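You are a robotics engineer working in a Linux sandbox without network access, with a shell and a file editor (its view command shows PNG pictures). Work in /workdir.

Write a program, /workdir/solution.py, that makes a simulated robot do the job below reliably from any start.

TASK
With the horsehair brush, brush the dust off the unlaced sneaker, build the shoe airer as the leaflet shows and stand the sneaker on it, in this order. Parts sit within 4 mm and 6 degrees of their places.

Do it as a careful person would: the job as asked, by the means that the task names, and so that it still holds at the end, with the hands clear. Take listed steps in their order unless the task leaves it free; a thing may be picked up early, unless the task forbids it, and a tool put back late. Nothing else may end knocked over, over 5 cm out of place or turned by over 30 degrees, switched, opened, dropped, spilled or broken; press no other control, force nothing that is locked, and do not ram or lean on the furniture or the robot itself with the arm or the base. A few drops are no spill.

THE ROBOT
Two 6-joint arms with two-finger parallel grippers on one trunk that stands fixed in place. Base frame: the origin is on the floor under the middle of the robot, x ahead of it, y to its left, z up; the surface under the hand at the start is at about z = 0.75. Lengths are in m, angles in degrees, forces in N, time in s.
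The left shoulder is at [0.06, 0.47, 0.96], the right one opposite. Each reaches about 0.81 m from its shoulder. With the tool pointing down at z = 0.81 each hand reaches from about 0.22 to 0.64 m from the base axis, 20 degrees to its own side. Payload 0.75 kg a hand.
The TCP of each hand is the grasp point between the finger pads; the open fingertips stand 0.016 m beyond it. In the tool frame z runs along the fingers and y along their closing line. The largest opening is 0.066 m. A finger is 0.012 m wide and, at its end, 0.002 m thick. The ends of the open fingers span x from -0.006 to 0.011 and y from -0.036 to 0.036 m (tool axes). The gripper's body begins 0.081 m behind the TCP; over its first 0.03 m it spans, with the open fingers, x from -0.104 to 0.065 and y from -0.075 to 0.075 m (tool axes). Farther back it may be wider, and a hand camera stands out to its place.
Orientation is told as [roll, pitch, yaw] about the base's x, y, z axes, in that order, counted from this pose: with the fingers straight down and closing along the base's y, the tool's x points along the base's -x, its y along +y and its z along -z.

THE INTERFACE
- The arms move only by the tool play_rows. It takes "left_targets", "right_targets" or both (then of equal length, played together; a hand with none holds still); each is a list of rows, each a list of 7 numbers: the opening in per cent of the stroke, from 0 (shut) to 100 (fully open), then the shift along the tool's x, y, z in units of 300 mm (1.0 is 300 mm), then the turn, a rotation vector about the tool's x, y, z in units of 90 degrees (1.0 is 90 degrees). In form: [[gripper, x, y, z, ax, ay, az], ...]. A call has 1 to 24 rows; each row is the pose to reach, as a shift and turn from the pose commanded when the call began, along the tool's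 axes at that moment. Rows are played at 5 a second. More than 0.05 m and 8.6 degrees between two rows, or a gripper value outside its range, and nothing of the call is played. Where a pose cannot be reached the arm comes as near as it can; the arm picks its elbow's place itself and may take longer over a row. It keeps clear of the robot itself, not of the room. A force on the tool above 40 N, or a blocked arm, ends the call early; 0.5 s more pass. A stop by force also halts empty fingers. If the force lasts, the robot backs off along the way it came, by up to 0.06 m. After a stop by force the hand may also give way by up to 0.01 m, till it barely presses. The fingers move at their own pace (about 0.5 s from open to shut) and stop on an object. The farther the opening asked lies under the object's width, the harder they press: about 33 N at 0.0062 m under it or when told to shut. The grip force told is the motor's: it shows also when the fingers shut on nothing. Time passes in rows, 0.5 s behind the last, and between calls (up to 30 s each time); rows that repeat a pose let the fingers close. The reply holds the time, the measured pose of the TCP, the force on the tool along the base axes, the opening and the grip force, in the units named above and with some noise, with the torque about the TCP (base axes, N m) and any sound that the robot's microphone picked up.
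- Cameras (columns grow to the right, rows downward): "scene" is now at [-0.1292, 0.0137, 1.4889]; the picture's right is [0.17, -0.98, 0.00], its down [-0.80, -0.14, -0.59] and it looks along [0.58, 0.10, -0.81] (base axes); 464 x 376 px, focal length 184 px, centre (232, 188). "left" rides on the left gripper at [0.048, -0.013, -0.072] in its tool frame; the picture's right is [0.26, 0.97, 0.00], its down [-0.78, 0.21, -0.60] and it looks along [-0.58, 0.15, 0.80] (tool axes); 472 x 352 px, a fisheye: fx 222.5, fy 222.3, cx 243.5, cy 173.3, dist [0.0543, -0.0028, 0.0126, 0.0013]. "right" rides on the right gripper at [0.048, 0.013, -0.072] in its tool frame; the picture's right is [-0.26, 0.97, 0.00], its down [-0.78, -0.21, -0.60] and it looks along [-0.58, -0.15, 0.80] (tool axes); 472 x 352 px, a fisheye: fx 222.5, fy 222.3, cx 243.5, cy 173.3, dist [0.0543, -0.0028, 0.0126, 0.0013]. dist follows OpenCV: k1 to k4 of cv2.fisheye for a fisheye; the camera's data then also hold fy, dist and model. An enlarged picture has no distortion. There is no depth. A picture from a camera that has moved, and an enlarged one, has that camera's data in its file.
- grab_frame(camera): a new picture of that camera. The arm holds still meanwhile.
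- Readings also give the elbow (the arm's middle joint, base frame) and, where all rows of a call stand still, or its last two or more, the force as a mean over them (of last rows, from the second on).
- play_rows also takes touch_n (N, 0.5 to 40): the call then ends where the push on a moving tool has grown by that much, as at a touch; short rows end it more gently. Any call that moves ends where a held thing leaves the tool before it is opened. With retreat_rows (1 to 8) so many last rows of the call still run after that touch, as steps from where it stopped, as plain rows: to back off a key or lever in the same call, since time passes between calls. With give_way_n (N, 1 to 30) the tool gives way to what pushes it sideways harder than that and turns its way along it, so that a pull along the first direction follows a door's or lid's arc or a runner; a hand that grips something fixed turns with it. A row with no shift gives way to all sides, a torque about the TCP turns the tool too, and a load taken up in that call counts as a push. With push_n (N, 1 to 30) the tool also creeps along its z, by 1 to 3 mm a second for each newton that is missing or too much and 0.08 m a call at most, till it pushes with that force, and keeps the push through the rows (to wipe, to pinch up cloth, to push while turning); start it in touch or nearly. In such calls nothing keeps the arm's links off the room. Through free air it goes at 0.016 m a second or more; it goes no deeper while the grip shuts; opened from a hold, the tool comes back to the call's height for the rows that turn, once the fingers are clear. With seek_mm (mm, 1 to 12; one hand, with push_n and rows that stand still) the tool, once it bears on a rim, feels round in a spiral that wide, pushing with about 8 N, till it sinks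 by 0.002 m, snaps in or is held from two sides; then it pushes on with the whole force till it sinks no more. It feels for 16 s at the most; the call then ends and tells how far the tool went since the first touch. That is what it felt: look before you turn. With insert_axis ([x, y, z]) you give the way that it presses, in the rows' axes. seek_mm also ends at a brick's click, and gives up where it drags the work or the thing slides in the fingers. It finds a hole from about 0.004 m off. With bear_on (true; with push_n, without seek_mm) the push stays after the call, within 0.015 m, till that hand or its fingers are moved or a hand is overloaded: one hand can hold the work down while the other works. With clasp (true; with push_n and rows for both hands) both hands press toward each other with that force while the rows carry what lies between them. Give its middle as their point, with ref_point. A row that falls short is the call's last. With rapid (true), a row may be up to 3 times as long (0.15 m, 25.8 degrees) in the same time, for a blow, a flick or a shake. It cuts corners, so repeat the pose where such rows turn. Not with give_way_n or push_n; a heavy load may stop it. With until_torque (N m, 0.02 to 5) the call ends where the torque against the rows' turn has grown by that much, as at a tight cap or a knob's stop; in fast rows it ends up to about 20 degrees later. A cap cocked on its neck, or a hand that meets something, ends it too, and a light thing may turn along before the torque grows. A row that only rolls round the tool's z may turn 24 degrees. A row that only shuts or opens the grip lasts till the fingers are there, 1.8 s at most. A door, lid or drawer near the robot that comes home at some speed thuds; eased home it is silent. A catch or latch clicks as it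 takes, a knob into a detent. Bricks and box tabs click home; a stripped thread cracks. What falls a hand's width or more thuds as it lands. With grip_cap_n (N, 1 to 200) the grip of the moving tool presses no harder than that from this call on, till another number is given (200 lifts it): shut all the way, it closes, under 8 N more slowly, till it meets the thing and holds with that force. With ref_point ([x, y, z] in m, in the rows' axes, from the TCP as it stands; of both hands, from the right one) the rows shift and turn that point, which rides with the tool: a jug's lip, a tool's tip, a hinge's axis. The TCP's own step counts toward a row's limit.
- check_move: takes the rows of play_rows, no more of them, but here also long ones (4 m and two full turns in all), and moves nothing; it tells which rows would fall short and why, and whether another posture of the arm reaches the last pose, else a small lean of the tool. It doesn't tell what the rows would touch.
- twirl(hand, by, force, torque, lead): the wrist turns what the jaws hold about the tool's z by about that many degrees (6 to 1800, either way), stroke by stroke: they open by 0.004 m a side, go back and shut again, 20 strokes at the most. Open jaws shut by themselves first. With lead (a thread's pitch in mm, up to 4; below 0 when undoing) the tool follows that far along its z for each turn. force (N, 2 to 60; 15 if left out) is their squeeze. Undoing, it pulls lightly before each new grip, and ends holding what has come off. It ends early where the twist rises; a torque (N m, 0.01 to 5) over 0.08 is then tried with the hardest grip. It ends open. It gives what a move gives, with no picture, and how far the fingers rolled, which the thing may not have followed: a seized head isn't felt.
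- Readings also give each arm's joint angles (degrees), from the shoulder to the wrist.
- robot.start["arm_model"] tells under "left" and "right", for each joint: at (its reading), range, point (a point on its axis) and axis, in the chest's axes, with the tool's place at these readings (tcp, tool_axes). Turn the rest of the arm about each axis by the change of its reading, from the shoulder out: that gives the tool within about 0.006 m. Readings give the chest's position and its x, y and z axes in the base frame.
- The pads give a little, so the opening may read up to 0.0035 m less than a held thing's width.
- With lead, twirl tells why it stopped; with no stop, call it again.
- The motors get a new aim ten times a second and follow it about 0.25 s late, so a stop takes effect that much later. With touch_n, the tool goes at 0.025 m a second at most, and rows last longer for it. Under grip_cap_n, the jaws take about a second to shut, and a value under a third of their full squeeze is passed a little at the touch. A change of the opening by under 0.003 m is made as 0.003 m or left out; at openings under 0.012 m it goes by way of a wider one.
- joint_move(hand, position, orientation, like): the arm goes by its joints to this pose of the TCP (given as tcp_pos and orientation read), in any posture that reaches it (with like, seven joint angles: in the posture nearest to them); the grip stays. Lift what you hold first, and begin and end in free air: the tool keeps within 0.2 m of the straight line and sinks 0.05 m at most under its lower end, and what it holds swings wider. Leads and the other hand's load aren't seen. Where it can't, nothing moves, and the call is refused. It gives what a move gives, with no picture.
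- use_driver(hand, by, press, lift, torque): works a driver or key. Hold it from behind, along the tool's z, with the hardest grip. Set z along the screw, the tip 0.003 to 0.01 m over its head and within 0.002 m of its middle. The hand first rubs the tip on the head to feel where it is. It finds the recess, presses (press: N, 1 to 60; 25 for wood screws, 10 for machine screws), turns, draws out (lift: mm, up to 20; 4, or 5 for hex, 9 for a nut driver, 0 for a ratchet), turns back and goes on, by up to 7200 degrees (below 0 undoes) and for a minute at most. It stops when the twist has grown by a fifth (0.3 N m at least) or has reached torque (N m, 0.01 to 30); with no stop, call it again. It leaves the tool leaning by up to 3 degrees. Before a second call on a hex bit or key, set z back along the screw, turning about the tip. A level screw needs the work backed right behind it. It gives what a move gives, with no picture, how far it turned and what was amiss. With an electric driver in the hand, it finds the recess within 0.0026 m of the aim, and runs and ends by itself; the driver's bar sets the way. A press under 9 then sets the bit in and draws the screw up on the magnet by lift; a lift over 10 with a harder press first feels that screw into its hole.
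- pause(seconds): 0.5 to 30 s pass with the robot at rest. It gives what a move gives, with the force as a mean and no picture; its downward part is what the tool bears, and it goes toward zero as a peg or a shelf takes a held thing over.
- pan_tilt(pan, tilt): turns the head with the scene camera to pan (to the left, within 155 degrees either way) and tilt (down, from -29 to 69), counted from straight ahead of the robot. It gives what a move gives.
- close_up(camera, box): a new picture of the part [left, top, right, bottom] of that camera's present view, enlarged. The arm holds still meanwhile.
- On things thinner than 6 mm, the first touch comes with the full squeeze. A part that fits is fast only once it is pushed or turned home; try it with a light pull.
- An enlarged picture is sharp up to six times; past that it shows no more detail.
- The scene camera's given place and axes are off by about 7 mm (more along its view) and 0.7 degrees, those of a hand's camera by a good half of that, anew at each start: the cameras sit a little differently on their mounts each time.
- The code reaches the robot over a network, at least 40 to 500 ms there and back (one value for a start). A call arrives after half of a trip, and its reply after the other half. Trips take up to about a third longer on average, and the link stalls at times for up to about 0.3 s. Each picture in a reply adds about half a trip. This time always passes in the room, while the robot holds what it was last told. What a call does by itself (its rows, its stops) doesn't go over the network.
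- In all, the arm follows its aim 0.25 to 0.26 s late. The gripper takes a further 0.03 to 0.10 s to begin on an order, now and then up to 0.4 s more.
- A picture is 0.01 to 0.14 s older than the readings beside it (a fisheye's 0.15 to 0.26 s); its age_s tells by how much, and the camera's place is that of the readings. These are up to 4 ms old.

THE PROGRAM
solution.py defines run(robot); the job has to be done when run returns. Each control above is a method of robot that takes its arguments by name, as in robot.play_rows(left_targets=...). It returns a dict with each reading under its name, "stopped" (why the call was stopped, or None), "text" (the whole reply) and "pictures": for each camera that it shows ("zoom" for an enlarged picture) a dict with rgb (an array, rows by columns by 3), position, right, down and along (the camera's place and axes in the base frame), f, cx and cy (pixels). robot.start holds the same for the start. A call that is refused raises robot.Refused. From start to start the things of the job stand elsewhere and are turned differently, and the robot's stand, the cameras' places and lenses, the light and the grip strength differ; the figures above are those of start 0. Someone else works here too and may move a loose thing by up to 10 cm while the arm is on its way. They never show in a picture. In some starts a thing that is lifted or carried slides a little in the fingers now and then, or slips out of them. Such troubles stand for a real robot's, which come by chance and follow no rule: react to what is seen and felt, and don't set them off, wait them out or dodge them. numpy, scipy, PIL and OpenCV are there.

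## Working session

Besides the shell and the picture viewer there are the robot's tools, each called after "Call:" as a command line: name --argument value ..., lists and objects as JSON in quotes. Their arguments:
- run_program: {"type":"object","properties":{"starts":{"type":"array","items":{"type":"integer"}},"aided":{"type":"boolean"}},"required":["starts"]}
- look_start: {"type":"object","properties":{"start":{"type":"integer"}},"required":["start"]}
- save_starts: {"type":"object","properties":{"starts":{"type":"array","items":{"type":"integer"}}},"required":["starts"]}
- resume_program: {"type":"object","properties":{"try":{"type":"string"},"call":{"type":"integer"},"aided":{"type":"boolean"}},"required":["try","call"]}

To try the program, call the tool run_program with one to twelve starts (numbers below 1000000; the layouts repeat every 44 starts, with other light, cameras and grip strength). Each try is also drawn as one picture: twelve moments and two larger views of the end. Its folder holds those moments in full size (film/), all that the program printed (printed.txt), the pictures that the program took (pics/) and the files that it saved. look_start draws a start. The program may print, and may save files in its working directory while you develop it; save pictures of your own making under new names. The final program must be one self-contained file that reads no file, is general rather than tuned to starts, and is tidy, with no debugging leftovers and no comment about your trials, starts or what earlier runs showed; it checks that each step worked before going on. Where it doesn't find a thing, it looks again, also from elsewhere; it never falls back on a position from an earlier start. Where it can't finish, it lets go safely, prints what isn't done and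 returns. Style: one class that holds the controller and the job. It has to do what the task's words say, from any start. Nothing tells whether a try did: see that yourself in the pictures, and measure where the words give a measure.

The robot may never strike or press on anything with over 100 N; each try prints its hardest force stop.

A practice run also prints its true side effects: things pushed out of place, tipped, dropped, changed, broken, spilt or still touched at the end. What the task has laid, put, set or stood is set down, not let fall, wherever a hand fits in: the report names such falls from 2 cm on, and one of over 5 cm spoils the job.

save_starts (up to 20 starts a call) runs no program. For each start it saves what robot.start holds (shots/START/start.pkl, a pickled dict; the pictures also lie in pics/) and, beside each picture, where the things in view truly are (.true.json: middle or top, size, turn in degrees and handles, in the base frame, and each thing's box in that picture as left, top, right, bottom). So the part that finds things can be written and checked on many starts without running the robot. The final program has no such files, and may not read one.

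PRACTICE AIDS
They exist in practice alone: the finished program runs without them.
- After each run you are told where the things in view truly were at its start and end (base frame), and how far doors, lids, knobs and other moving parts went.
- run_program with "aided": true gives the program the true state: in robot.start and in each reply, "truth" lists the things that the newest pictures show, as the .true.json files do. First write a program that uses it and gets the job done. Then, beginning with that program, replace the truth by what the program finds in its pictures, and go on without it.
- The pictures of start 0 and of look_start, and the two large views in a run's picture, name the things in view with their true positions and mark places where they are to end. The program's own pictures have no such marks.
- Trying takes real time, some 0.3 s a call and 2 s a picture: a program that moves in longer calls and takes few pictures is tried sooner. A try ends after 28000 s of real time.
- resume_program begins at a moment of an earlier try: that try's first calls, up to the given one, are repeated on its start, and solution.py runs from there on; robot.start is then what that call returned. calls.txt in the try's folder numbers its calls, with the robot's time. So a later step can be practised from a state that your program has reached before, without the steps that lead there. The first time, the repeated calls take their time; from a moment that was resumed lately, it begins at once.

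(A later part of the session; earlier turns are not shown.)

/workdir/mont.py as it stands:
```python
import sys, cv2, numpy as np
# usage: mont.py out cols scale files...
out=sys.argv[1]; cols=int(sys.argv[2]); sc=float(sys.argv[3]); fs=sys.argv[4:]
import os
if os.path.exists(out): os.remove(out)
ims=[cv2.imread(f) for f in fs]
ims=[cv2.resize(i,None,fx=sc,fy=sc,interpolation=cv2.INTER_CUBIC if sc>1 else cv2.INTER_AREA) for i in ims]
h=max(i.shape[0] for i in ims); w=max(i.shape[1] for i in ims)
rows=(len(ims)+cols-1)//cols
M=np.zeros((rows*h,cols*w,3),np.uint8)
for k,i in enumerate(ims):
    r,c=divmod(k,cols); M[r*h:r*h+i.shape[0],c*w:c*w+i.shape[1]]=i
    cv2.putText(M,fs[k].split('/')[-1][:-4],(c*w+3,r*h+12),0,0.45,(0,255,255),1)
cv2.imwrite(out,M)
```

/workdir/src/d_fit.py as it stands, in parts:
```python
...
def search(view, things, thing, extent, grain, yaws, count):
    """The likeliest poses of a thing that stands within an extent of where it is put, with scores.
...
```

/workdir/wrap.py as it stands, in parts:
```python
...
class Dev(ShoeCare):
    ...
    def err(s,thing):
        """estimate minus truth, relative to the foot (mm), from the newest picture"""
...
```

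```bash
cd /workdir && G="." W=215 ./ev 026_start105 119 153; echo; G="." W=215 ./ev 026_start91 143 192
```

```text
#119 m heel stop OK 112/115 s0.98 (409 206 794.3 y-0.1) TRUE(0 109 816 y-90 t0) err(-0.4 0.2 -0.8) heel stop[-0.3 -0.2 0 0 0 -0.3] 0.2s
#119 RELEASED heel stop off [-0.3 -0.2 0 0 0 -0.3] misplaced [0.3 0.6 0] TRUE(0 109 816 y-90 t0) err(-0.4 0.2 -0.8) t=248
#120 m slat OK 79/81 s0.86 (409 -74 756.0 y0.2) TRUE(0 -170 763 y-90 t0) err(-0.1 -0.2 0.4) slat[0.3 -0.2 0 0 0 0] 0.3s
#120 PICK slat right cost 9.6 grasp [1 0 23 0 -10 0] lean 0 t=248
#122 m slat OK 70/72 s0.86 (409 -73 756.0 y0.2) TRUE(0 -170 763 y-90 t0) err(-0.5 0.0 0.4) tool[-0.5 0.5 0.4 0 -0.1 0.1] slat[-0.4 0.3 0 0 0 0.1] 0.3s
#124 m slat OK 85/88 s0.92 (409 -74 755.9 y0.2) TRUE(0 -170 763 y-90 t0) err(0.1 -0.2 0.3) tool[0.3 -0.2 -0.5 0 0 0] slat[0.6 -0.2 -0.1 0 0 0] 0.2s
#127 picked w=14.0
#127 PUT slat right (0 -67 62.6 y0.1)
#130 m slat OK 111/157 390/452 s0.68 (408 32 871.6 y0.0) TRUE(-1 -64 878 y-90 t0) err(-0.5 -0.0 1.1) tool[1 -0.5 -0.8 0 0.1 0] [2 0.5 -2.7 -0.1 0.1 0] foot[-0.2 -0.2 0 0 0 -0.1] 0.5s
#130 off place [-1.4 2.6 53.1 0.4 -0.2 0] F [-9 -13 -2]
#133 m slat OK 118/142 588/703 s0.84 (407 29 840.5 y0.3) TRUE(1 -68 845 y-90 t0) err(-2.8 0.7 2.9) tool[0.3 -0.6 0.3 0.1 -0.2 0.1] [1.7 0.5 -2.1 0 -0.1 0] foot[0.1 -0.1 0 0 0 0.1] 0.7s
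#133 off place [-1.8 -0.7 21.9 0 -0.1 0.2] F [1 2 2]
#136 m slat OK 116/136 691/770 s0.84 (409 31 822.3 y-0.1) TRUE(4 -66 827 y-90 t0) err(-4.2 0.4 2.8) tool[-1.4 -0.2 -0.3 0.1 -0.2 0] [-0.7 0 0.1 0.1 1.5 -0.1] foot[0.4 0.1 0 0 0 0.1] 0.5s
#136 off place [-0.3 1 3.7 0.4 0.8 -0.2] F [4 7 13]
#139 m slat OK 132/149 561/666 s0.91 (409 31 847.3 y-0.1) TRUE(3 -66 853 y-90 t0) err(-2.6 0.1 1.7) tool[0.8 0 -1.7 -0.1 0.2 0.1] [-0.1 0.1 -0.4 0.1 0.4 0.1] foot[-0.4 0.1 0 0 0 -0.1] 0.5s
#139 off place [0.1 0.7 28.7 0 1.9 -0.2] F [-2 -2 -3]
#142 m slat OK 116/134 701/789 s0.89 (408 28 834.1 y0.4) TRUE(1 -68 838 y-90 t1) err(-2.1 0.2 3.5) tool[1.4 -0.2 0.3 0 0 0] [1.1 0.1 -0.8 0 -1.5 -0.2] foot[0.1 -0.1 0 0 0 0] 1.0s
#142 off place [-1 -1.3 15.5 -0.3 -1.3 0.3] F [11 16 -1]
#145 m slat OK 122/137 683/777 s0.91 (412 30 821.5 y0.2) TRUE(5 -67 827 y-90 t1) err(-2.7 0.8 1.9) tool[-0.5 0.3 0.2 -0.1 -0.1 0.1] [-0.4 -0.3 1.4 0.1 0.8 -0.1] foot[0.1 0.1 0 0 0 0] 0.7s
#145 off place [2.2 0.4 2.9 0.5 0.4 0.1] F [4 6 7]
#149 m slat BAD 70/78 s0.37 (409 30 818.6 y0.2) TRUE(5 -67 827 y-90 t0) err(-4.9 0.5 -1.0) slat[0 0 0 0 0 0] 0.4s
#149 FIND slat
#153 FOUND (506 114 756.0 y-89.7)TRUE(5 -67 827 y-90 t0) err(91.8 85.0 -63.6)
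#153 RELEASED slat off [97 84.3 -62.6 0 0 -89.8] misplaced [175.7 163.1 62.6] TRUE(5 -67 827 y-90 t0) err(91.8 85.0 -63.6) t=320
#153 PICK slat left cost 15.7 grasp [-25 0 23 0 -10 0] lean -10 t=320

#143 m slat OK 71/72 s0.94 (313 -275 756.0 y0.1) TRUE(0 -256 763 y-90 t0) err(0.3 -0.4 0.4) slat[0.2 0 0 0 0 0.1] 0.1s
#143 PICK slat right cost 1.9 grasp [4 0 21 0 0 0] lean 0 t=299
#145 m slat OK 87/89 s0.83 (312 -275 756.0 y0.2) TRUE(0 -256 763 y-90 t0) err(-0.0 -0.3 0.5) tool[0.2 0 0.6 0 0 -0.1] slat[-0.3 0.1 0 0 0 0.1] 0.2s
#147 m slat OK 90/98 s0.89 (314 -275 756.2 y0.4) TRUE(0 -256 763 y-90 t0) err(1.5 -0.1 0.7) tool[-0.3 -0.2 -0.3 0 0.1 0] slat[1.5 0.3 0.2 0 0 0.1] 0.2s
#150 picked w=13.9
#150 PUT slat right (0 -22 56.5 y0.1)
#153 m slat OK 113/157 722/793 s0.70 (308 -42 858.2 y0.5) TRUE(-4 -23 865 y-90 t0) err(-0.5 -0.4 0.6) tool[0.5 0.4 -0.2 -0.1 0 0.1] [3 0.4 -1.6 0 0.2 0.1] foot[-0.2 0 0 0 0 0] 0.7s
#153 off place [-4.6 -0.9 45.7 0.2 0.3 0.3] F [-3 -4 2]
#156 m slat OK 120/157 710/782 s0.76 (313 -39 837.1 y0.1) TRUE(3 -20 843 y-90 t1) err(-2.1 -0.0 1.5) tool[0.1 -0.2 -0.2 0 0 0] [0.9 0.2 -0.9 0 0.2 -0.1] foot[0 0 0 0 0 0] 1.1s
#156 off place [0.9 2.4 24.6 0.3 -0.1 -0.1] F [0 0 3]
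#159 m slat OK 125/153 687/759 s0.85 (314 -41 813.9 y0.4) TRUE(3 -22 820 y-90 t0) err(-1.0 0.2 1.3) tool[-0.1 0.1 -0.1 0 -0.1 0] [-0.7 -0.2 0.4 0 0.6 -0.2] foot[0.1 0 0 0 0 0] 0.9s
#159 off place [1.9 0.6 1.4 0 0.2 0.3] F [-1 -2 9]
#163 m slat OK 72/72 s1.00 (315 -41 812.5 y0.2) TRUE(3 -22 821 y-90 t0) err(0.1 0.1 -1.1) slat[3 0.5 0 0 0 0] 0.4s
#163 RELEASED slat off [3.1 0.5 0 0 0 0] misplaced [3.1 0.6 0] TRUE(3 -22 821 y-90 t0) err(0.1 0.1 -1.1) t=335
#164 m slat OK 72/72 s1.00 (315 -41 812.5 y0.3) TRUE(3 -22 821 y-90 t0) err(0.1 0.1 -1.1) slat[0.1 0 0 0 0 0.1] 0.3s
#164 PICK slat right cost 1.6 grasp [4 0 21 0 0 0] lean 0 t=335
#166 m slat OK 68/78 s0.87 (315 -41 812.7 y0.3) TRUE(3 -22 821 y-90 t0) err(-0.1 0.2 -0.9) tool[0.1 0 0.2 0 0 0] slat[-0.2 0.1 0.2 0 0 0.1] 0.5s
#168 m slat OK 91/96 s0.94 (315 -40 813.1 y0.2) TRUE(3 -22 821 y-90 t0) err(-0.4 0.3 -0.4) tool[-0.5 0.3 -0.5 0 -0.1 0] slat[-0.4 0.1 0.4 0 0 -0.1] 0.4s
#171 picked w=13.9
#171 PUT slat right (0 -22 56.5 y0.1)
#174 m slat OK 118/164 715/790 s0.69 (311 -42 859.8 y0.2) TRUE(0 -23 867 y-90 t0) err(-0.7 0.5 0.3) tool[0.8 -0.3 0.3 0 0 0] [1.6 0.4 -1.6 0 0.1 0.1] foot[-0.1 -0.2 0 0 0 0] 0.8s
#174 off place [-0.8 -0.2 47.3 -0.2 0.5 0] F [6 6 -2]
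#177 m slat OK 123/134 741/788 s0.93 (310 -39 841.5 y0.3) TRUE(2 -21 845 y-90 t1) err(-3.7 0.7 4.0) tool[-0.1 0.2 -0.1 0.1 0 0] [2.5 0.8 -2.8 0 1 0.2] foot[0 -0.1 0 0 0 0] 0.8s
#177 off place [-1.8 2.3 29 0.8 0.7 0.1] F [2 1 2]
#180 m slat OK 117/124 672/736 s0.96 (312 -40 817.5 y-0.1) TRUE(5 -22 820 y-90 t0) err(-5.2 0.7 4.9) tool[-0.5 -0.1 -0.2 0 -0.2 0] [-0.5 0.1 -0.7 0.1 1.9 -0.1] foot[0.3 0.1 0 0 0 0] 0.9s
#180 off place [-0.4 1.1 5 0.3 1.5 -0.3] F [1 0 15]
#183 m slat OK 127/130 718/776 s0.98 (309 -42 837.2 y0.4) TRUE(2 -23 840 y-90 t1) err(-5.1 0.8 4.6) tool[0.5 0 0 0 0.2 0] [0.8 0.1 -0.2 0.1 -0.1 -0.1] foot[-0.2 -0.5 0 0 0 0] 0.8s
#183 off place [-3.4 0.1 24.7 -0.8 2.1 0.2] F [0 1 -4]
#186 m slat OK 124/131 704/789 s0.95 (315 -42 835.0 y-0.1) TRUE(8 -24 838 y-90 t2) err(-5.0 1.2 4.4) tool[0.1 -0.1 0.4 0 0.1 0] [-0.1 0.1 0 0.1 0.1 0] foot[0 0 0 0 0 0] 1.0s
#186 off place [3 -0.4 22.4 0.1 -0.1 -0.3] F [6 9 -2]
#189 m slat OK 118/121 663/746 s0.98 (313 -40 817.9 y0.3) TRUE(6 -22 820 y-90 t1) err(-5.0 0.8 5.4) tool[-0.4 0 0 0.1 -0.2 0] [-0.8 0 0 0.1 2.2 0] foot[0.2 0.1 0 0 0 0] 1.0s
#189 off place [0.8 1.3 5.4 0.5 1.5 0] F [-1 -2 12]
#192 m slat OK 121/124 728/786 s0.98 (309 -41 838.2 y0.4) TRUE(2 -23 841 y-90 t1) err(-5.1 1.5 4.7) tool[0.8 0 -0.2 -0.1 0.1 0] [0.3 0 0 0.1 -0.1 0] foot[-0.1 0 0 0 0 0] 1.1s
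#192 off place [-3.5 0.9 25.7 -0.3 2.4 0.1] F [0 0 -6]
```

```bash
cd /workdir && cat > tmp/errs.py <<'E'
import re,sys
for run in sys.argv[1:]:
    line=''; 
    for l in open(f'/workdir/runs/{run}/dev.txt'):
        w=l.split()
        if w[1:2]==['PICK']:
            if line: print(line[:250])
            g=re.search(r'grasp \[(.*?)\] lean (\S+)',l); v=[float(x) for x in g[1].split()]
            line='%s %s %s %s%s l%s:'%(run[-3:],w[0],w[2],'L' if 'left' in l else 'R','F' if abs(v[5])>150 else '',g[2])
        elif 'picked' in l: line+=' |'
        elif ' m ' in l and 'err(' in l and line and 'tool' in l and ('slat' in l[:14] or 'heel' in l[:14]):
            e=[float(x) for x in re.search(r'err\((.*?)\)',l)[1].split()]; line+=' %s%.0f,%.0f'%('!' if 'BAD' in l else '',e[0],e[2])
        elif 'RELEASED' in l and 'TRUE' in l: line+=' => '+re.search(r'TRUE\((.*?)\)',l)[1]
    print(line[:250])
E
python3 tmp/errs.py 026_start88 026_start100 | grep -v side; ls runs/026_start91/m0180*; G="TROUBLE|FIND" ./ev 026_start100 78 | head -20
```

```text
t88 #79 heel RF l-30: 0,-0 0,-0 | -0,-0 -0,-0 1,-1 => 2 -66 840 y-90 t0
t88 #103 heel L l0: 1,-0 1,-1 | 1,0 1,-1 1,-1 => 0 111 816 y-90 t0
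t88 #124 slat L l-10: 1,0 1,0 | -0,2 -0,0 -1,-0 => 2 66 808 y-90 t0
t88 #147 slat R l0: -0,0 -0,0 | !-1,-2 -3,2 !-3,2 !-3,2 -3,3 -3,2 => 3 22 814 y-90 t0
100 #80 heel L l-30: 0,-0 -1,0
100 #100 heel L l-30: 0,0 0,0 | 0,1 1,-0 0,-2 => 2 109 816 y-90 t0
100 #124 slat L l0: -0,0 -1,0 | -1,3 -1,1 -1,0 => 2 65 808 y-90 t0
100 #145 slat L l0: -1,0 -0,0 | -0,2 -0,0 -1,0 => 1 21 814 y-90 t0
100 #166 slat L l-10: 0,0 0,1 | -1,2 -1,2 -2,1 => 3 -23 821 y-90 t0
100 #188 slat L l-10: -0,0 -1,1 | -0,0 -2,2 -1,-0 => 2 -67 827 y-90 t0
100 #211 slat R l-10: -1,0 -1,0 | !-2,-2 1,2 !1,2 0,1 -2,-0 => 0 -110 833 y-90 t0
100 #232 sneaker LF l0:
100 #248 sneaker L l-5: |
runs/026_start91/m0180_55.jpg
#85 TROUBLE ("a pose is out of the left hand's reach") go<pick<pick<carry<bring<install<build_airer t=170
#234 TROUBLE ('the sneaker is not where it was') watch<pick<pick<carry<bring<install<stand_sneaker t=415
#246 FIND sneaker
#272 FIND sneaker
#324 TROUBLE ('the sneaker was not found') find<find<refresh<release<release<put<put<carry<bring<install<stand_sneaker t=650
#325 FIND foot
#379 FIND side
#432 FIND slat
#485 FIND slat
#538 FIND slat
#591 FIND slat
#644 FIND slat
#697 FIND heel stop
#747 FIND sneaker
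#799 TROUBLE ('the sneaker was not found') find<find<refresh<bring<install<stand_sneaker t=2334
```

```bash
cd /workdir && python3 mont.py tmp/a.png 1 0.9 runs/026_start91/m0180*.jpg runs/026_start88/m0099*.jpg
```

```text
[ WARN:0@0.068] global loadsave.cpp:275 findDecoder imread_('runs/026_start88/m0099*.jpg'): can't open/read file: check file path/integrity
Traceback (most recent call last):
  File "/workdir/mont.py", line 7, in <module>
    ims=[cv2.resize(i,None,fx=sc,fy=sc,interpolation=cv2.INTER_CUBIC if sc>1 else cv2.INTER_AREA) for i in ims]
         ~~~~~~~~~~^^^^^^^^^^^^^^^^^^^^^^^^^^^^^^^^^^^^^^^^^^^^^^^^^^^^^^^^^^^^^^^^^^^^^^^^^^^^^^
cv2.error: OpenCV(4.12.0) /io/opencv/modules/imgproc/src/resize.cpp:4208: error: (-215:Assertion failed) !ssize.empty() in function 'resize'
```

View /workdir/tmp/a.png

```text
The path /workdir/tmp/a.png does not exist. Please provide a valid path.
```

```bash
cd /workdir && G="." W=200 ./ev 026_start100 80 86; G="." W=200 ./ev 026_start100 231 275; ls runs/026_start100/m02[3-7]*; python3 mont.py tmp/a.png 1 0.8 runs/026_start91/m0180*.jpg runs/026_start88/m0160*.jpg
```

```text
#80 m heel stop OK 73/84 s0.85 (316 -201 756.0 y-0.1) TRUE(0 -385 777 y-90 t0) err(0.5 -0.5 -0.1) heel stop[0.2 -0.1 0 0 0 0.1] 0.1s
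#80 PICK heel stop left cost 15.1 grasp [-25 0 39 0 -10 0] lean -30 t=158
#83 m heel stop OK 50/67 s0.74 (316 -201 756.1 y-0.1) TRUE(0 -385 777 y-90 t0) err(0.5 -0.4 -0.0) tool[0.8 1.1 13.4 -0.7 -0.6 0.3] heel stop[-0.1 0 0.1 0 0 0] 0.1s
#85 m heel stop OK 30/45 s0.64 (315 -202 756.1 y-0.1) TRUE(0 -385 777 y-90 t0) err(-0.6 -0.7 0.1) tool[0.5 0 -1.5 -0.2 -0.1 0] heel stop[-1.1 -0.3 0.1 0 0 0] 0.1s
#85 TROUBLE ("a pose is out of the left hand's reach") go<pick<pick<carry<bring<install<build_airer t=170
#85 CHECKPOINT t1
#85 RECOVER
#231 m slat OK 71/71 s1.00 (316 74 824.6 y-0.1) TRUE(0 -110 833 y-90 t0) err(-0.7 0.7 -0.9) slat[-0.7 0.6 0 0 0 0.3] 0.4s
#231 RELEASED slat off [-0.7 0.6 0 0 0 0.3] misplaced [0.8 1 0] TRUE(0 -110 833 y-90 t0) err(-0.7 0.7 -0.9) t=408
#231 CHECKPOINT stand_sneaker
#232 m sneaker OK 200/315 s0.53 (535 347 750.0 y97.5) TRUE(218 161 814 y97 t0) err(0.6 1.6 -1.5) sneaker[-0.1 0 0 0 0 0.1] 0.2s
#232 PICK sneaker left cost 6.9 grasp [-76 -37 79 -31 1 173] lean 0 t=408
#234 m sneaker BAD 47/310 s0.16 (535 347 750.0 y97.5) TRUE(263 143 814 y94 t0) err(-44.4 19.6 -1.5) tool[0 0 0 0 0 0] sneaker[0 0 0 0 0 0] 0.2s
#234 TROUBLE ('the sneaker is not where it was') watch<pick<pick<carry<bring<install<stand_sneaker t=415
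#234 CHECKPOINT t2
#234 RECOVER
#236 m foot OK 456/519 s0.88 (316 183 756.0 y0.1) foot[-0.1 -0.1 0 0 0 0.1] 0.6s
#237 m side OK 80/102 s0.63 (259 183 760.0 y0.2) TRUE(-57 0 798 y-90 t0) err(-0.8 -0.7 0.9) side[0.3 -1.1 0 0 0 -0.1] 0.5s
#238 m side OK 78/93 s0.71 (375 183 760.0 y0.3) TRUE(59 0 798 y-90 t0) err(-0.4 -0.6 0.9) side[0.5 -0.2 0 0 0 0.1] 0.4s
#239 m slat OK 77/86 s0.89 (319 161 812.5 y0.0) TRUE(3 -22 821 y-90 t0) err(-0.6 0.1 -1.1) slat[0.2 0.1 0 0 0 -0.1] 0.5s
#240 m slat OK 71/71 s1.00 (316 74 824.6 y-0.1) TRUE(0 -110 833 y-90 t0) err(-0.6 0.7 -0.9) slat[-0.1 0 0 0 0 -0.1] 0.5s
#241 m slat OK 75/85 s0.88 (317 206 806.4 y0.0) TRUE(2 22 814 y-90 t0) err(-1.0 0.2 -0.1) slat[0.1 0.1 0 0 0 0.1] 0.6s
#242 m slat OK 79/85 s0.92 (317 249 800.4 y0.1) TRUE(2 66 808 y-90 t0) err(-0.9 0.1 -0.2) slat[0.1 -0.1 0 0 0 0.1] 0.4s
#243 m slat OK 68/68 s1.00 (318 117 818.6 y0.0) TRUE(2 -66 827 y-90 t0) err(-0.2 0.1 -1.0) slat[0.1 0.1 0 0 0 -0.1] 0.6s
#244 m heel stop OK 101/102 s0.99 (318 293 794.3 y-0.1) TRUE(2 110 816 y-90 t0) err(-0.6 0.2 -0.8) heel stop[0.1 -0.4 0 0 0 0.3] 0.3s
#245 m brush OK 110/129 s0.78 (506 119 750.0 y73.6) TRUE(190 -64 771 y-106 t0) err(-0.7 -0.0 -0.2) brush[0 -0.1 0 0 0 0] 0.4s
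#246 m sneaker BAD 40/312 s0.12 (535 347 750.0 y97.5) TRUE(278 137 814 y93 t0) err(-59.3 25.7 -1.5) sneaker[0 0 0 0 0 0] 0.3s
#246 FIND sneaker
#247 FOUND (597 324 750.0 y93.7)TRUE(278 137 814 y93 t0) err(1.9 1.8 -1.5)
#248 m sneaker OK 189/305 s0.52 (596 323 750.0 y93.8) TRUE(278 137 814 y93 t0) err(1.6 1.7 -1.5) sneaker[-0.2 -0.2 0 0 0 0.1] 0.2s
#248 PICK sneaker left cost 7.5 grasp [-68 37 82 1 -20 4] lean -5 t=420
#250 m sneaker OK 167/266 s0.51 (596 323 750.1 y93.7) TRUE(278 137 814 y93 t0) err(1.7 1.7 -1.4) tool[0.4 0.5 0.7 0 0.1 0] sneaker[-0.2 -0.1 0.1 -0.1 0.2 -0.1] 0.2s
#252 m sneaker OK 166/256 s0.53 (596 323 750.1 y93.6) TRUE(278 137 814 y93 t0) err(1.5 1.6 -1.4) tool[-0.5 1.5 0.2 0 0 0] sneaker[-0.2 -0.2 0.1 -0.1 0.1 -0.1] 0.3s
#255 picked w=10.7
#255 PUT sneaker left (-0 -34 72.9 y-90.0)
#258 m sneaker BAD 172/333 211/226 s0.43 (317 154 865.3 y-90.3) TRUE(-1 -17 925 y-95 t8) err(1.1 -2.6 2.1) tool[0 0 0 0 0 0] [0 0 0 0 0 0] foot[0 0 0 0 0 0] 0.7s
#258 m sneaker BAD 133/348 211/226 s0.22 (317 154 865.3 y-90.3) TRUE(-1 -17 925 y-95 t8) err(1.1 -2.6 2.1) tool[0 0 0 0 0 0] [0 0 0 0 0 0] foot[0 0 0 0 0 0] 1.0s
#258 m sneaker OK 172/333 211/226 s0.43 (316 157 864.7 y-94.6) TRUE(-1 -17 925 y-95 t8) err(-1.7 -0.0 1.5) tool[0.8 -1.4 0.6 0.1 0 -0.3] [0.4 0.2 -1.8 -0.7 0.4 4.5] foot[-0.4 0.1 0 0 0 0] 0.6s
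#258 off place [-2.5 0 36.5 3 0.9 -4.6] F [1 0 1]
#260 m sneaker BAD 180/335 334/350 s0.43 (316 150 841.3 y-89.8) TRUE(3 -22 901 y-89 t8) err(-2.3 -1.0 2.0) tool[0 0 0 0 0 0] [0 0 0 0 0 0] foot[0 0 0 0 0 0] 0.7s
#260 m sneaker BAD 176/334 334/350 s0.42 (316 150 841.3 y-89.8) TRUE(3 -22 901 y-89 t8) err(-2.3 -1.0 2.0) tool[0 0 0 0 0 0] [0 0 0 0 0 0] foot[0 0 0 0 0 0] 0.7s
#260 m sneaker OK 180/335 334/350 s0.43 (309 153 842.6 y-89.8) TRUE(3 -22 901 y-89 t8) err(-4.0 -0.6 3.3) tool[-0.3 -0.4 -0.2 0 0 -0.1] [-0.2 0.2 -0.6 4 2.5 -1.7] foot[0.1 0.1 0 0 0 0] 0.8s
#260 off place [-1 -6.8 14 -4.8 1.8 0.2] F [1 -1 1]
#262 m sneaker BAD 184/336 322/358 s0.45 (324 149 834.0 y-89.0) TRUE(10 -22 896 y-89 t10) err(-2.6 -1.7 -0.4) tool[0 0 0 0 0 0] [0 0 0 0 0 0] foot[0 0 0 0 0 0] 1.1s
#262 m sneaker BAD 184/335 322/358 s0.45 (324 149 834.0 y-89.0) TRUE(10 -22 896 y-89 t10) err(-2.6 -1.7 -0.4) tool[0 0 0 0 0 0] [0 0 0 0 0 0] foot[0 0 0 0 0 0] 1.0s
#262 m sneaker OK 184/336 322/358 s0.45 (318 150 838.0 y-89.2) TRUE(10 -22 896 y-89 t10) err(-3.5 -0.8 3.4) tool[0.8 0.1 0.4 0.1 0 0] [-0.4 0.7 -0.5 4.7 1.1 -1.7] foot[0.4 -0.1 0 0 0 0] 0.8s
#262 off place [0.9 1.6 9 -4.1 -0.4 0.7] F [-3 8 18]
#264 m sneaker BAD 183/335 215/228 s0.44 (310 151 858.6 y-89.9) TRUE(2 -22 917 y-90 t9) err(-2.7 -0.4 3.2) tool[0 0 0 0 0 0] [0 0 0 0 0 0] foot[0 0 0 0 0 0] 0.7s
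#264 m sneaker BAD 179/335 215/228 s0.44 (310 151 858.6 y-89.9) TRUE(2 -22 917 y-90 t9) err(-2.7 -0.4 3.2) tool[0 0 0 0 0 0] [0 0 0 0 0 0] foot[0 0 0 0 0 0] 0.9s
#264 m sneaker OK 183/335 215/228 s0.44 (311 150 858.2 y-89.7) TRUE(2 -22 917 y-90 t9) err(-1.9 -0.8 2.8) tool[0.1 -0.2 0.2 0.1 0 -0.1] [-0.1 -0.5 0.2 -0.9 -0.3 0.1] foot[-0.7 -0.3 0 0 0 0] 0.7s
#264 off place [2.9 -4.7 29.2 -3.9 0.3 0.3] F [1 0 -8]
#266 m sneaker BAD 200/347 300/337 s0.47 (318 148 846.3 y-89.9) TRUE(7 -24 899 y-88 t3) err(-4.5 -0.3 8.9) tool[0 0 0 0 0 0] [0 0 0 0 0 0] foot[0 0 0 0 0 0] 0.5s
#266 m sneaker BAD 197/347 301/337 s0.45 (318 148 846.3 y-89.9) TRUE(7 -24 899 y-88 t3) err(-4.5 -0.3 8.9) tool[0 0 0 0 0 0] [0 0 0 0 0 0] foot[0 0 0 0 0 0] 0.8s
#266 m sneaker OK 200/347 300/337 s0.47 (321 155 838.9 y-88.2) TRUE(7 -24 899 y-88 t3) err(-2.2 -0.3 2.3) tool[0.4 0.3 0.4 0.1 0 0] [-0.7 0.3 0 -1.5 6.1 -0.5] foot[0.5 0 0 0 0 0] 0.6s
#266 off place [-3.8 4.5 10.6 0.3 5.5 1.7] F [2 -1 8]
#268 m sneaker BAD 188/335 330/359 s0.44 (325 149 834.3 y-88.5) TRUE(11 -22 894 y-88 t8) err(-3.0 -0.7 1.8) tool[0 0 0 0 0 0] [0 0 0 0 0 0] foot[0 0 0 0 0 0] 0.6s
#268 m sneaker BAD 186/336 330/359 s0.43 (325 149 834.3 y-88.5) TRUE(11 -22 894 y-88 t8) err(-3.0 -0.7 1.8) tool[0 0 0 0 0 0] [0 0 0 0 0 0] foot[0 0 0 0 0 0] 0.9s
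#268 m sneaker OK 188/335 330/359 s0.44 (325 151 834.6 y-88.1) TRUE(11 -22 894 y-88 t8) err(-2.6 -0.5 2.3) tool[0.4 0.3 0.7 0 0 0] [-0.5 0.2 -0.3 0.5 1.2 -0.5] foot[0.3 0 0 0 0 -0.1] 0.5s
#268 off place [-0.3 7.9 5.8 0 0 1.8] F [-3 5 20]
#272 m sneaker BAD 195/389 s0.35 (317 149 828.9 y-90.0) TRUE(8 -21 893 y-88 t8) err(-7.5 -2.6 -2.4) sneaker[0 0 0 0 0 0] 0.6s
#272 FIND sneaker
runs/026_start100/m0231_80.jpg
runs/026_start100/m0232_81.jpg
runs/026_start100/m0234_82.jpg
runs/026_start100/m0236_83.jpg
runs/026_start100/m0237_84.jpg
runs/026_start100/m0238_85.jpg
runs/026_start100/m0239_86.jpg
runs/026_start100/m0240_87.jpg
runs/026_start100/m0241_88.jpg
runs/026_start100/m0242_89.jpg
runs/026_start100/m0243_90.jpg
runs/026_start100/m0244_91.jpg
runs/026_start100/m0245_92.jpg
runs/026_start100/m0246_93.jpg
runs/026_start100/m0248_94.jpg
runs/026_start100/m0250_95.jpg
runs/026_start100/m0252_96.jpg
runs/026_start100/m0258_97.jpg
runs/026_start100/m0258_98.jpg
runs/026_start100/m0258_99.jpg
runs/026_start100/m0260_100.jpg
runs/026_start100/m0260_101.jpg
runs/026_start100/m0260_102.jpg
runs/026_start100/m0262_103.jpg
runs/026_start100/m0262_104.jpg
runs/026_start100/m0262_105.jpg
runs/026_start100/m0264_106.jpg
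runs/026_start100/m0264_107.jpg
runs/026_start100/m0264_108.jpg
runs/026_start100/m0266_109.jpg
runs/026_start100/m0266_110.jpg
runs/026_start100/m0266_111.jpg
runs/026_start100/m0268_112.jpg
runs/026_start100/m0268_113.jpg
runs/026_start100/m0268_114.jpg
runs/026_start100/m0272_115.jpg
```

View /workdir/tmp/a.png

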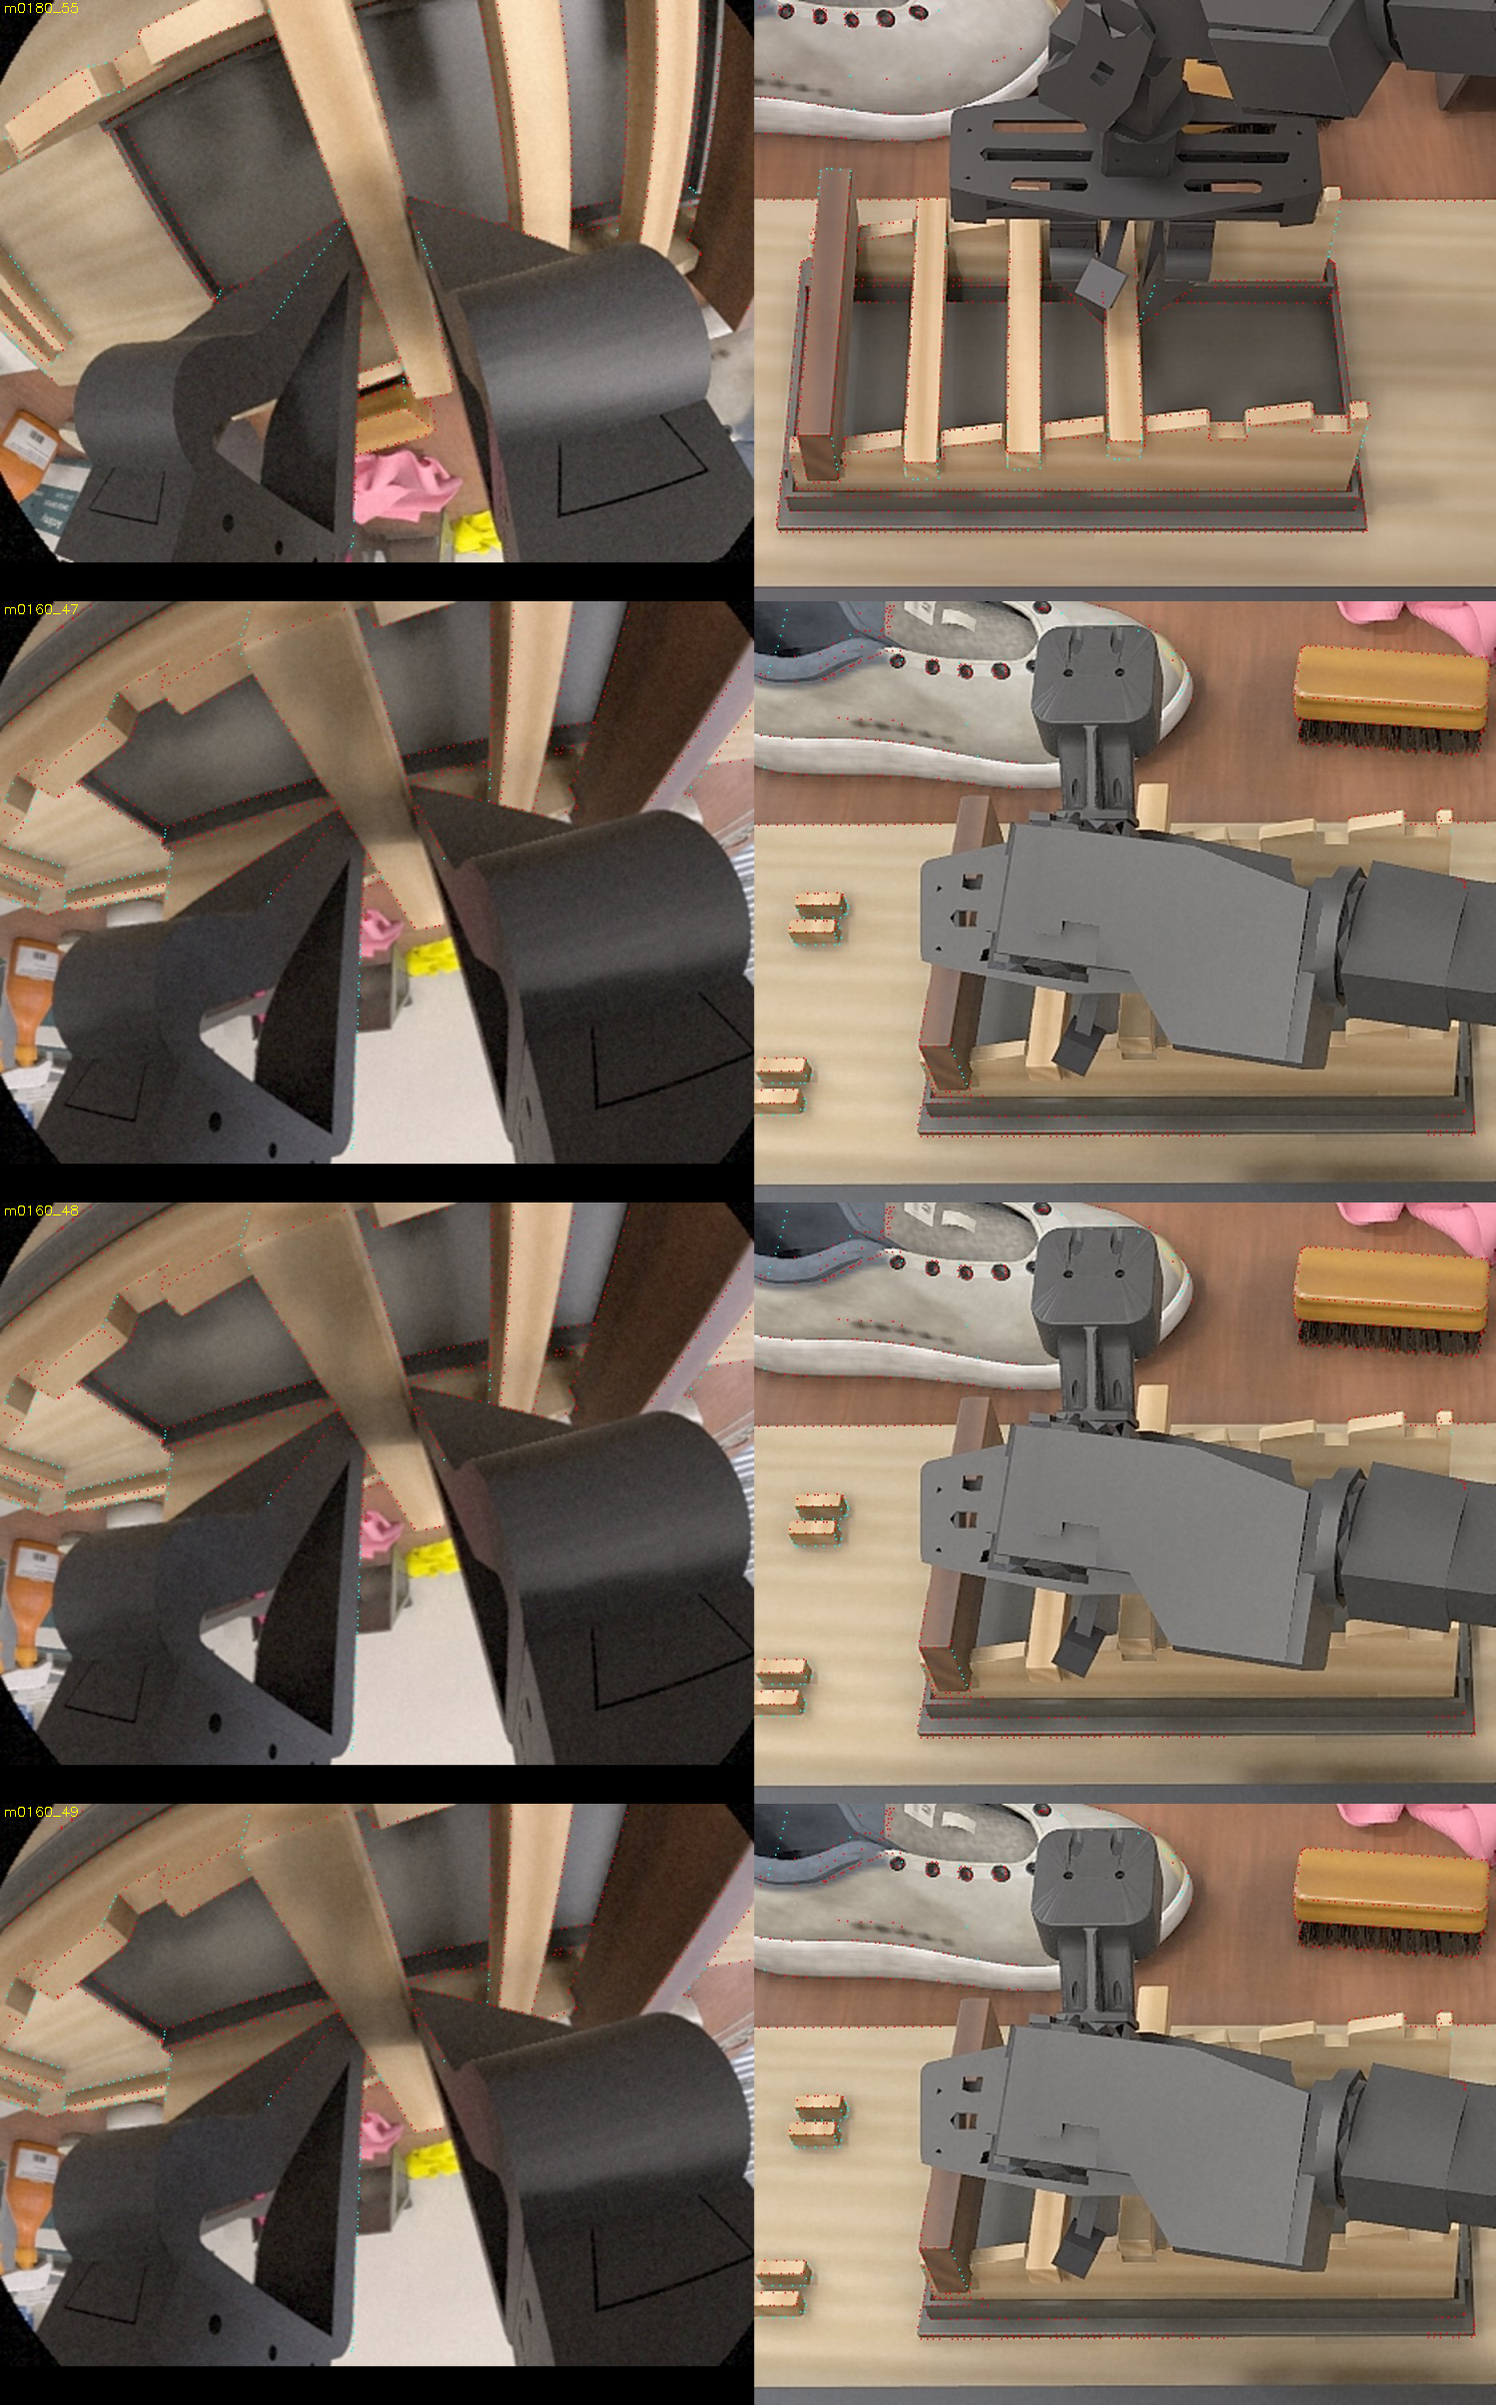

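```bash
cd /workdir && python3 mont.py tmp/a.png 2 0.85 runs/026_start100/m0260_102.jpg runs/026_start100/m0268_114.jpg runs/026_start100/m0272_115.jpg runs/026_start100/m0248_94.jpg
```

```text
(no output)
```

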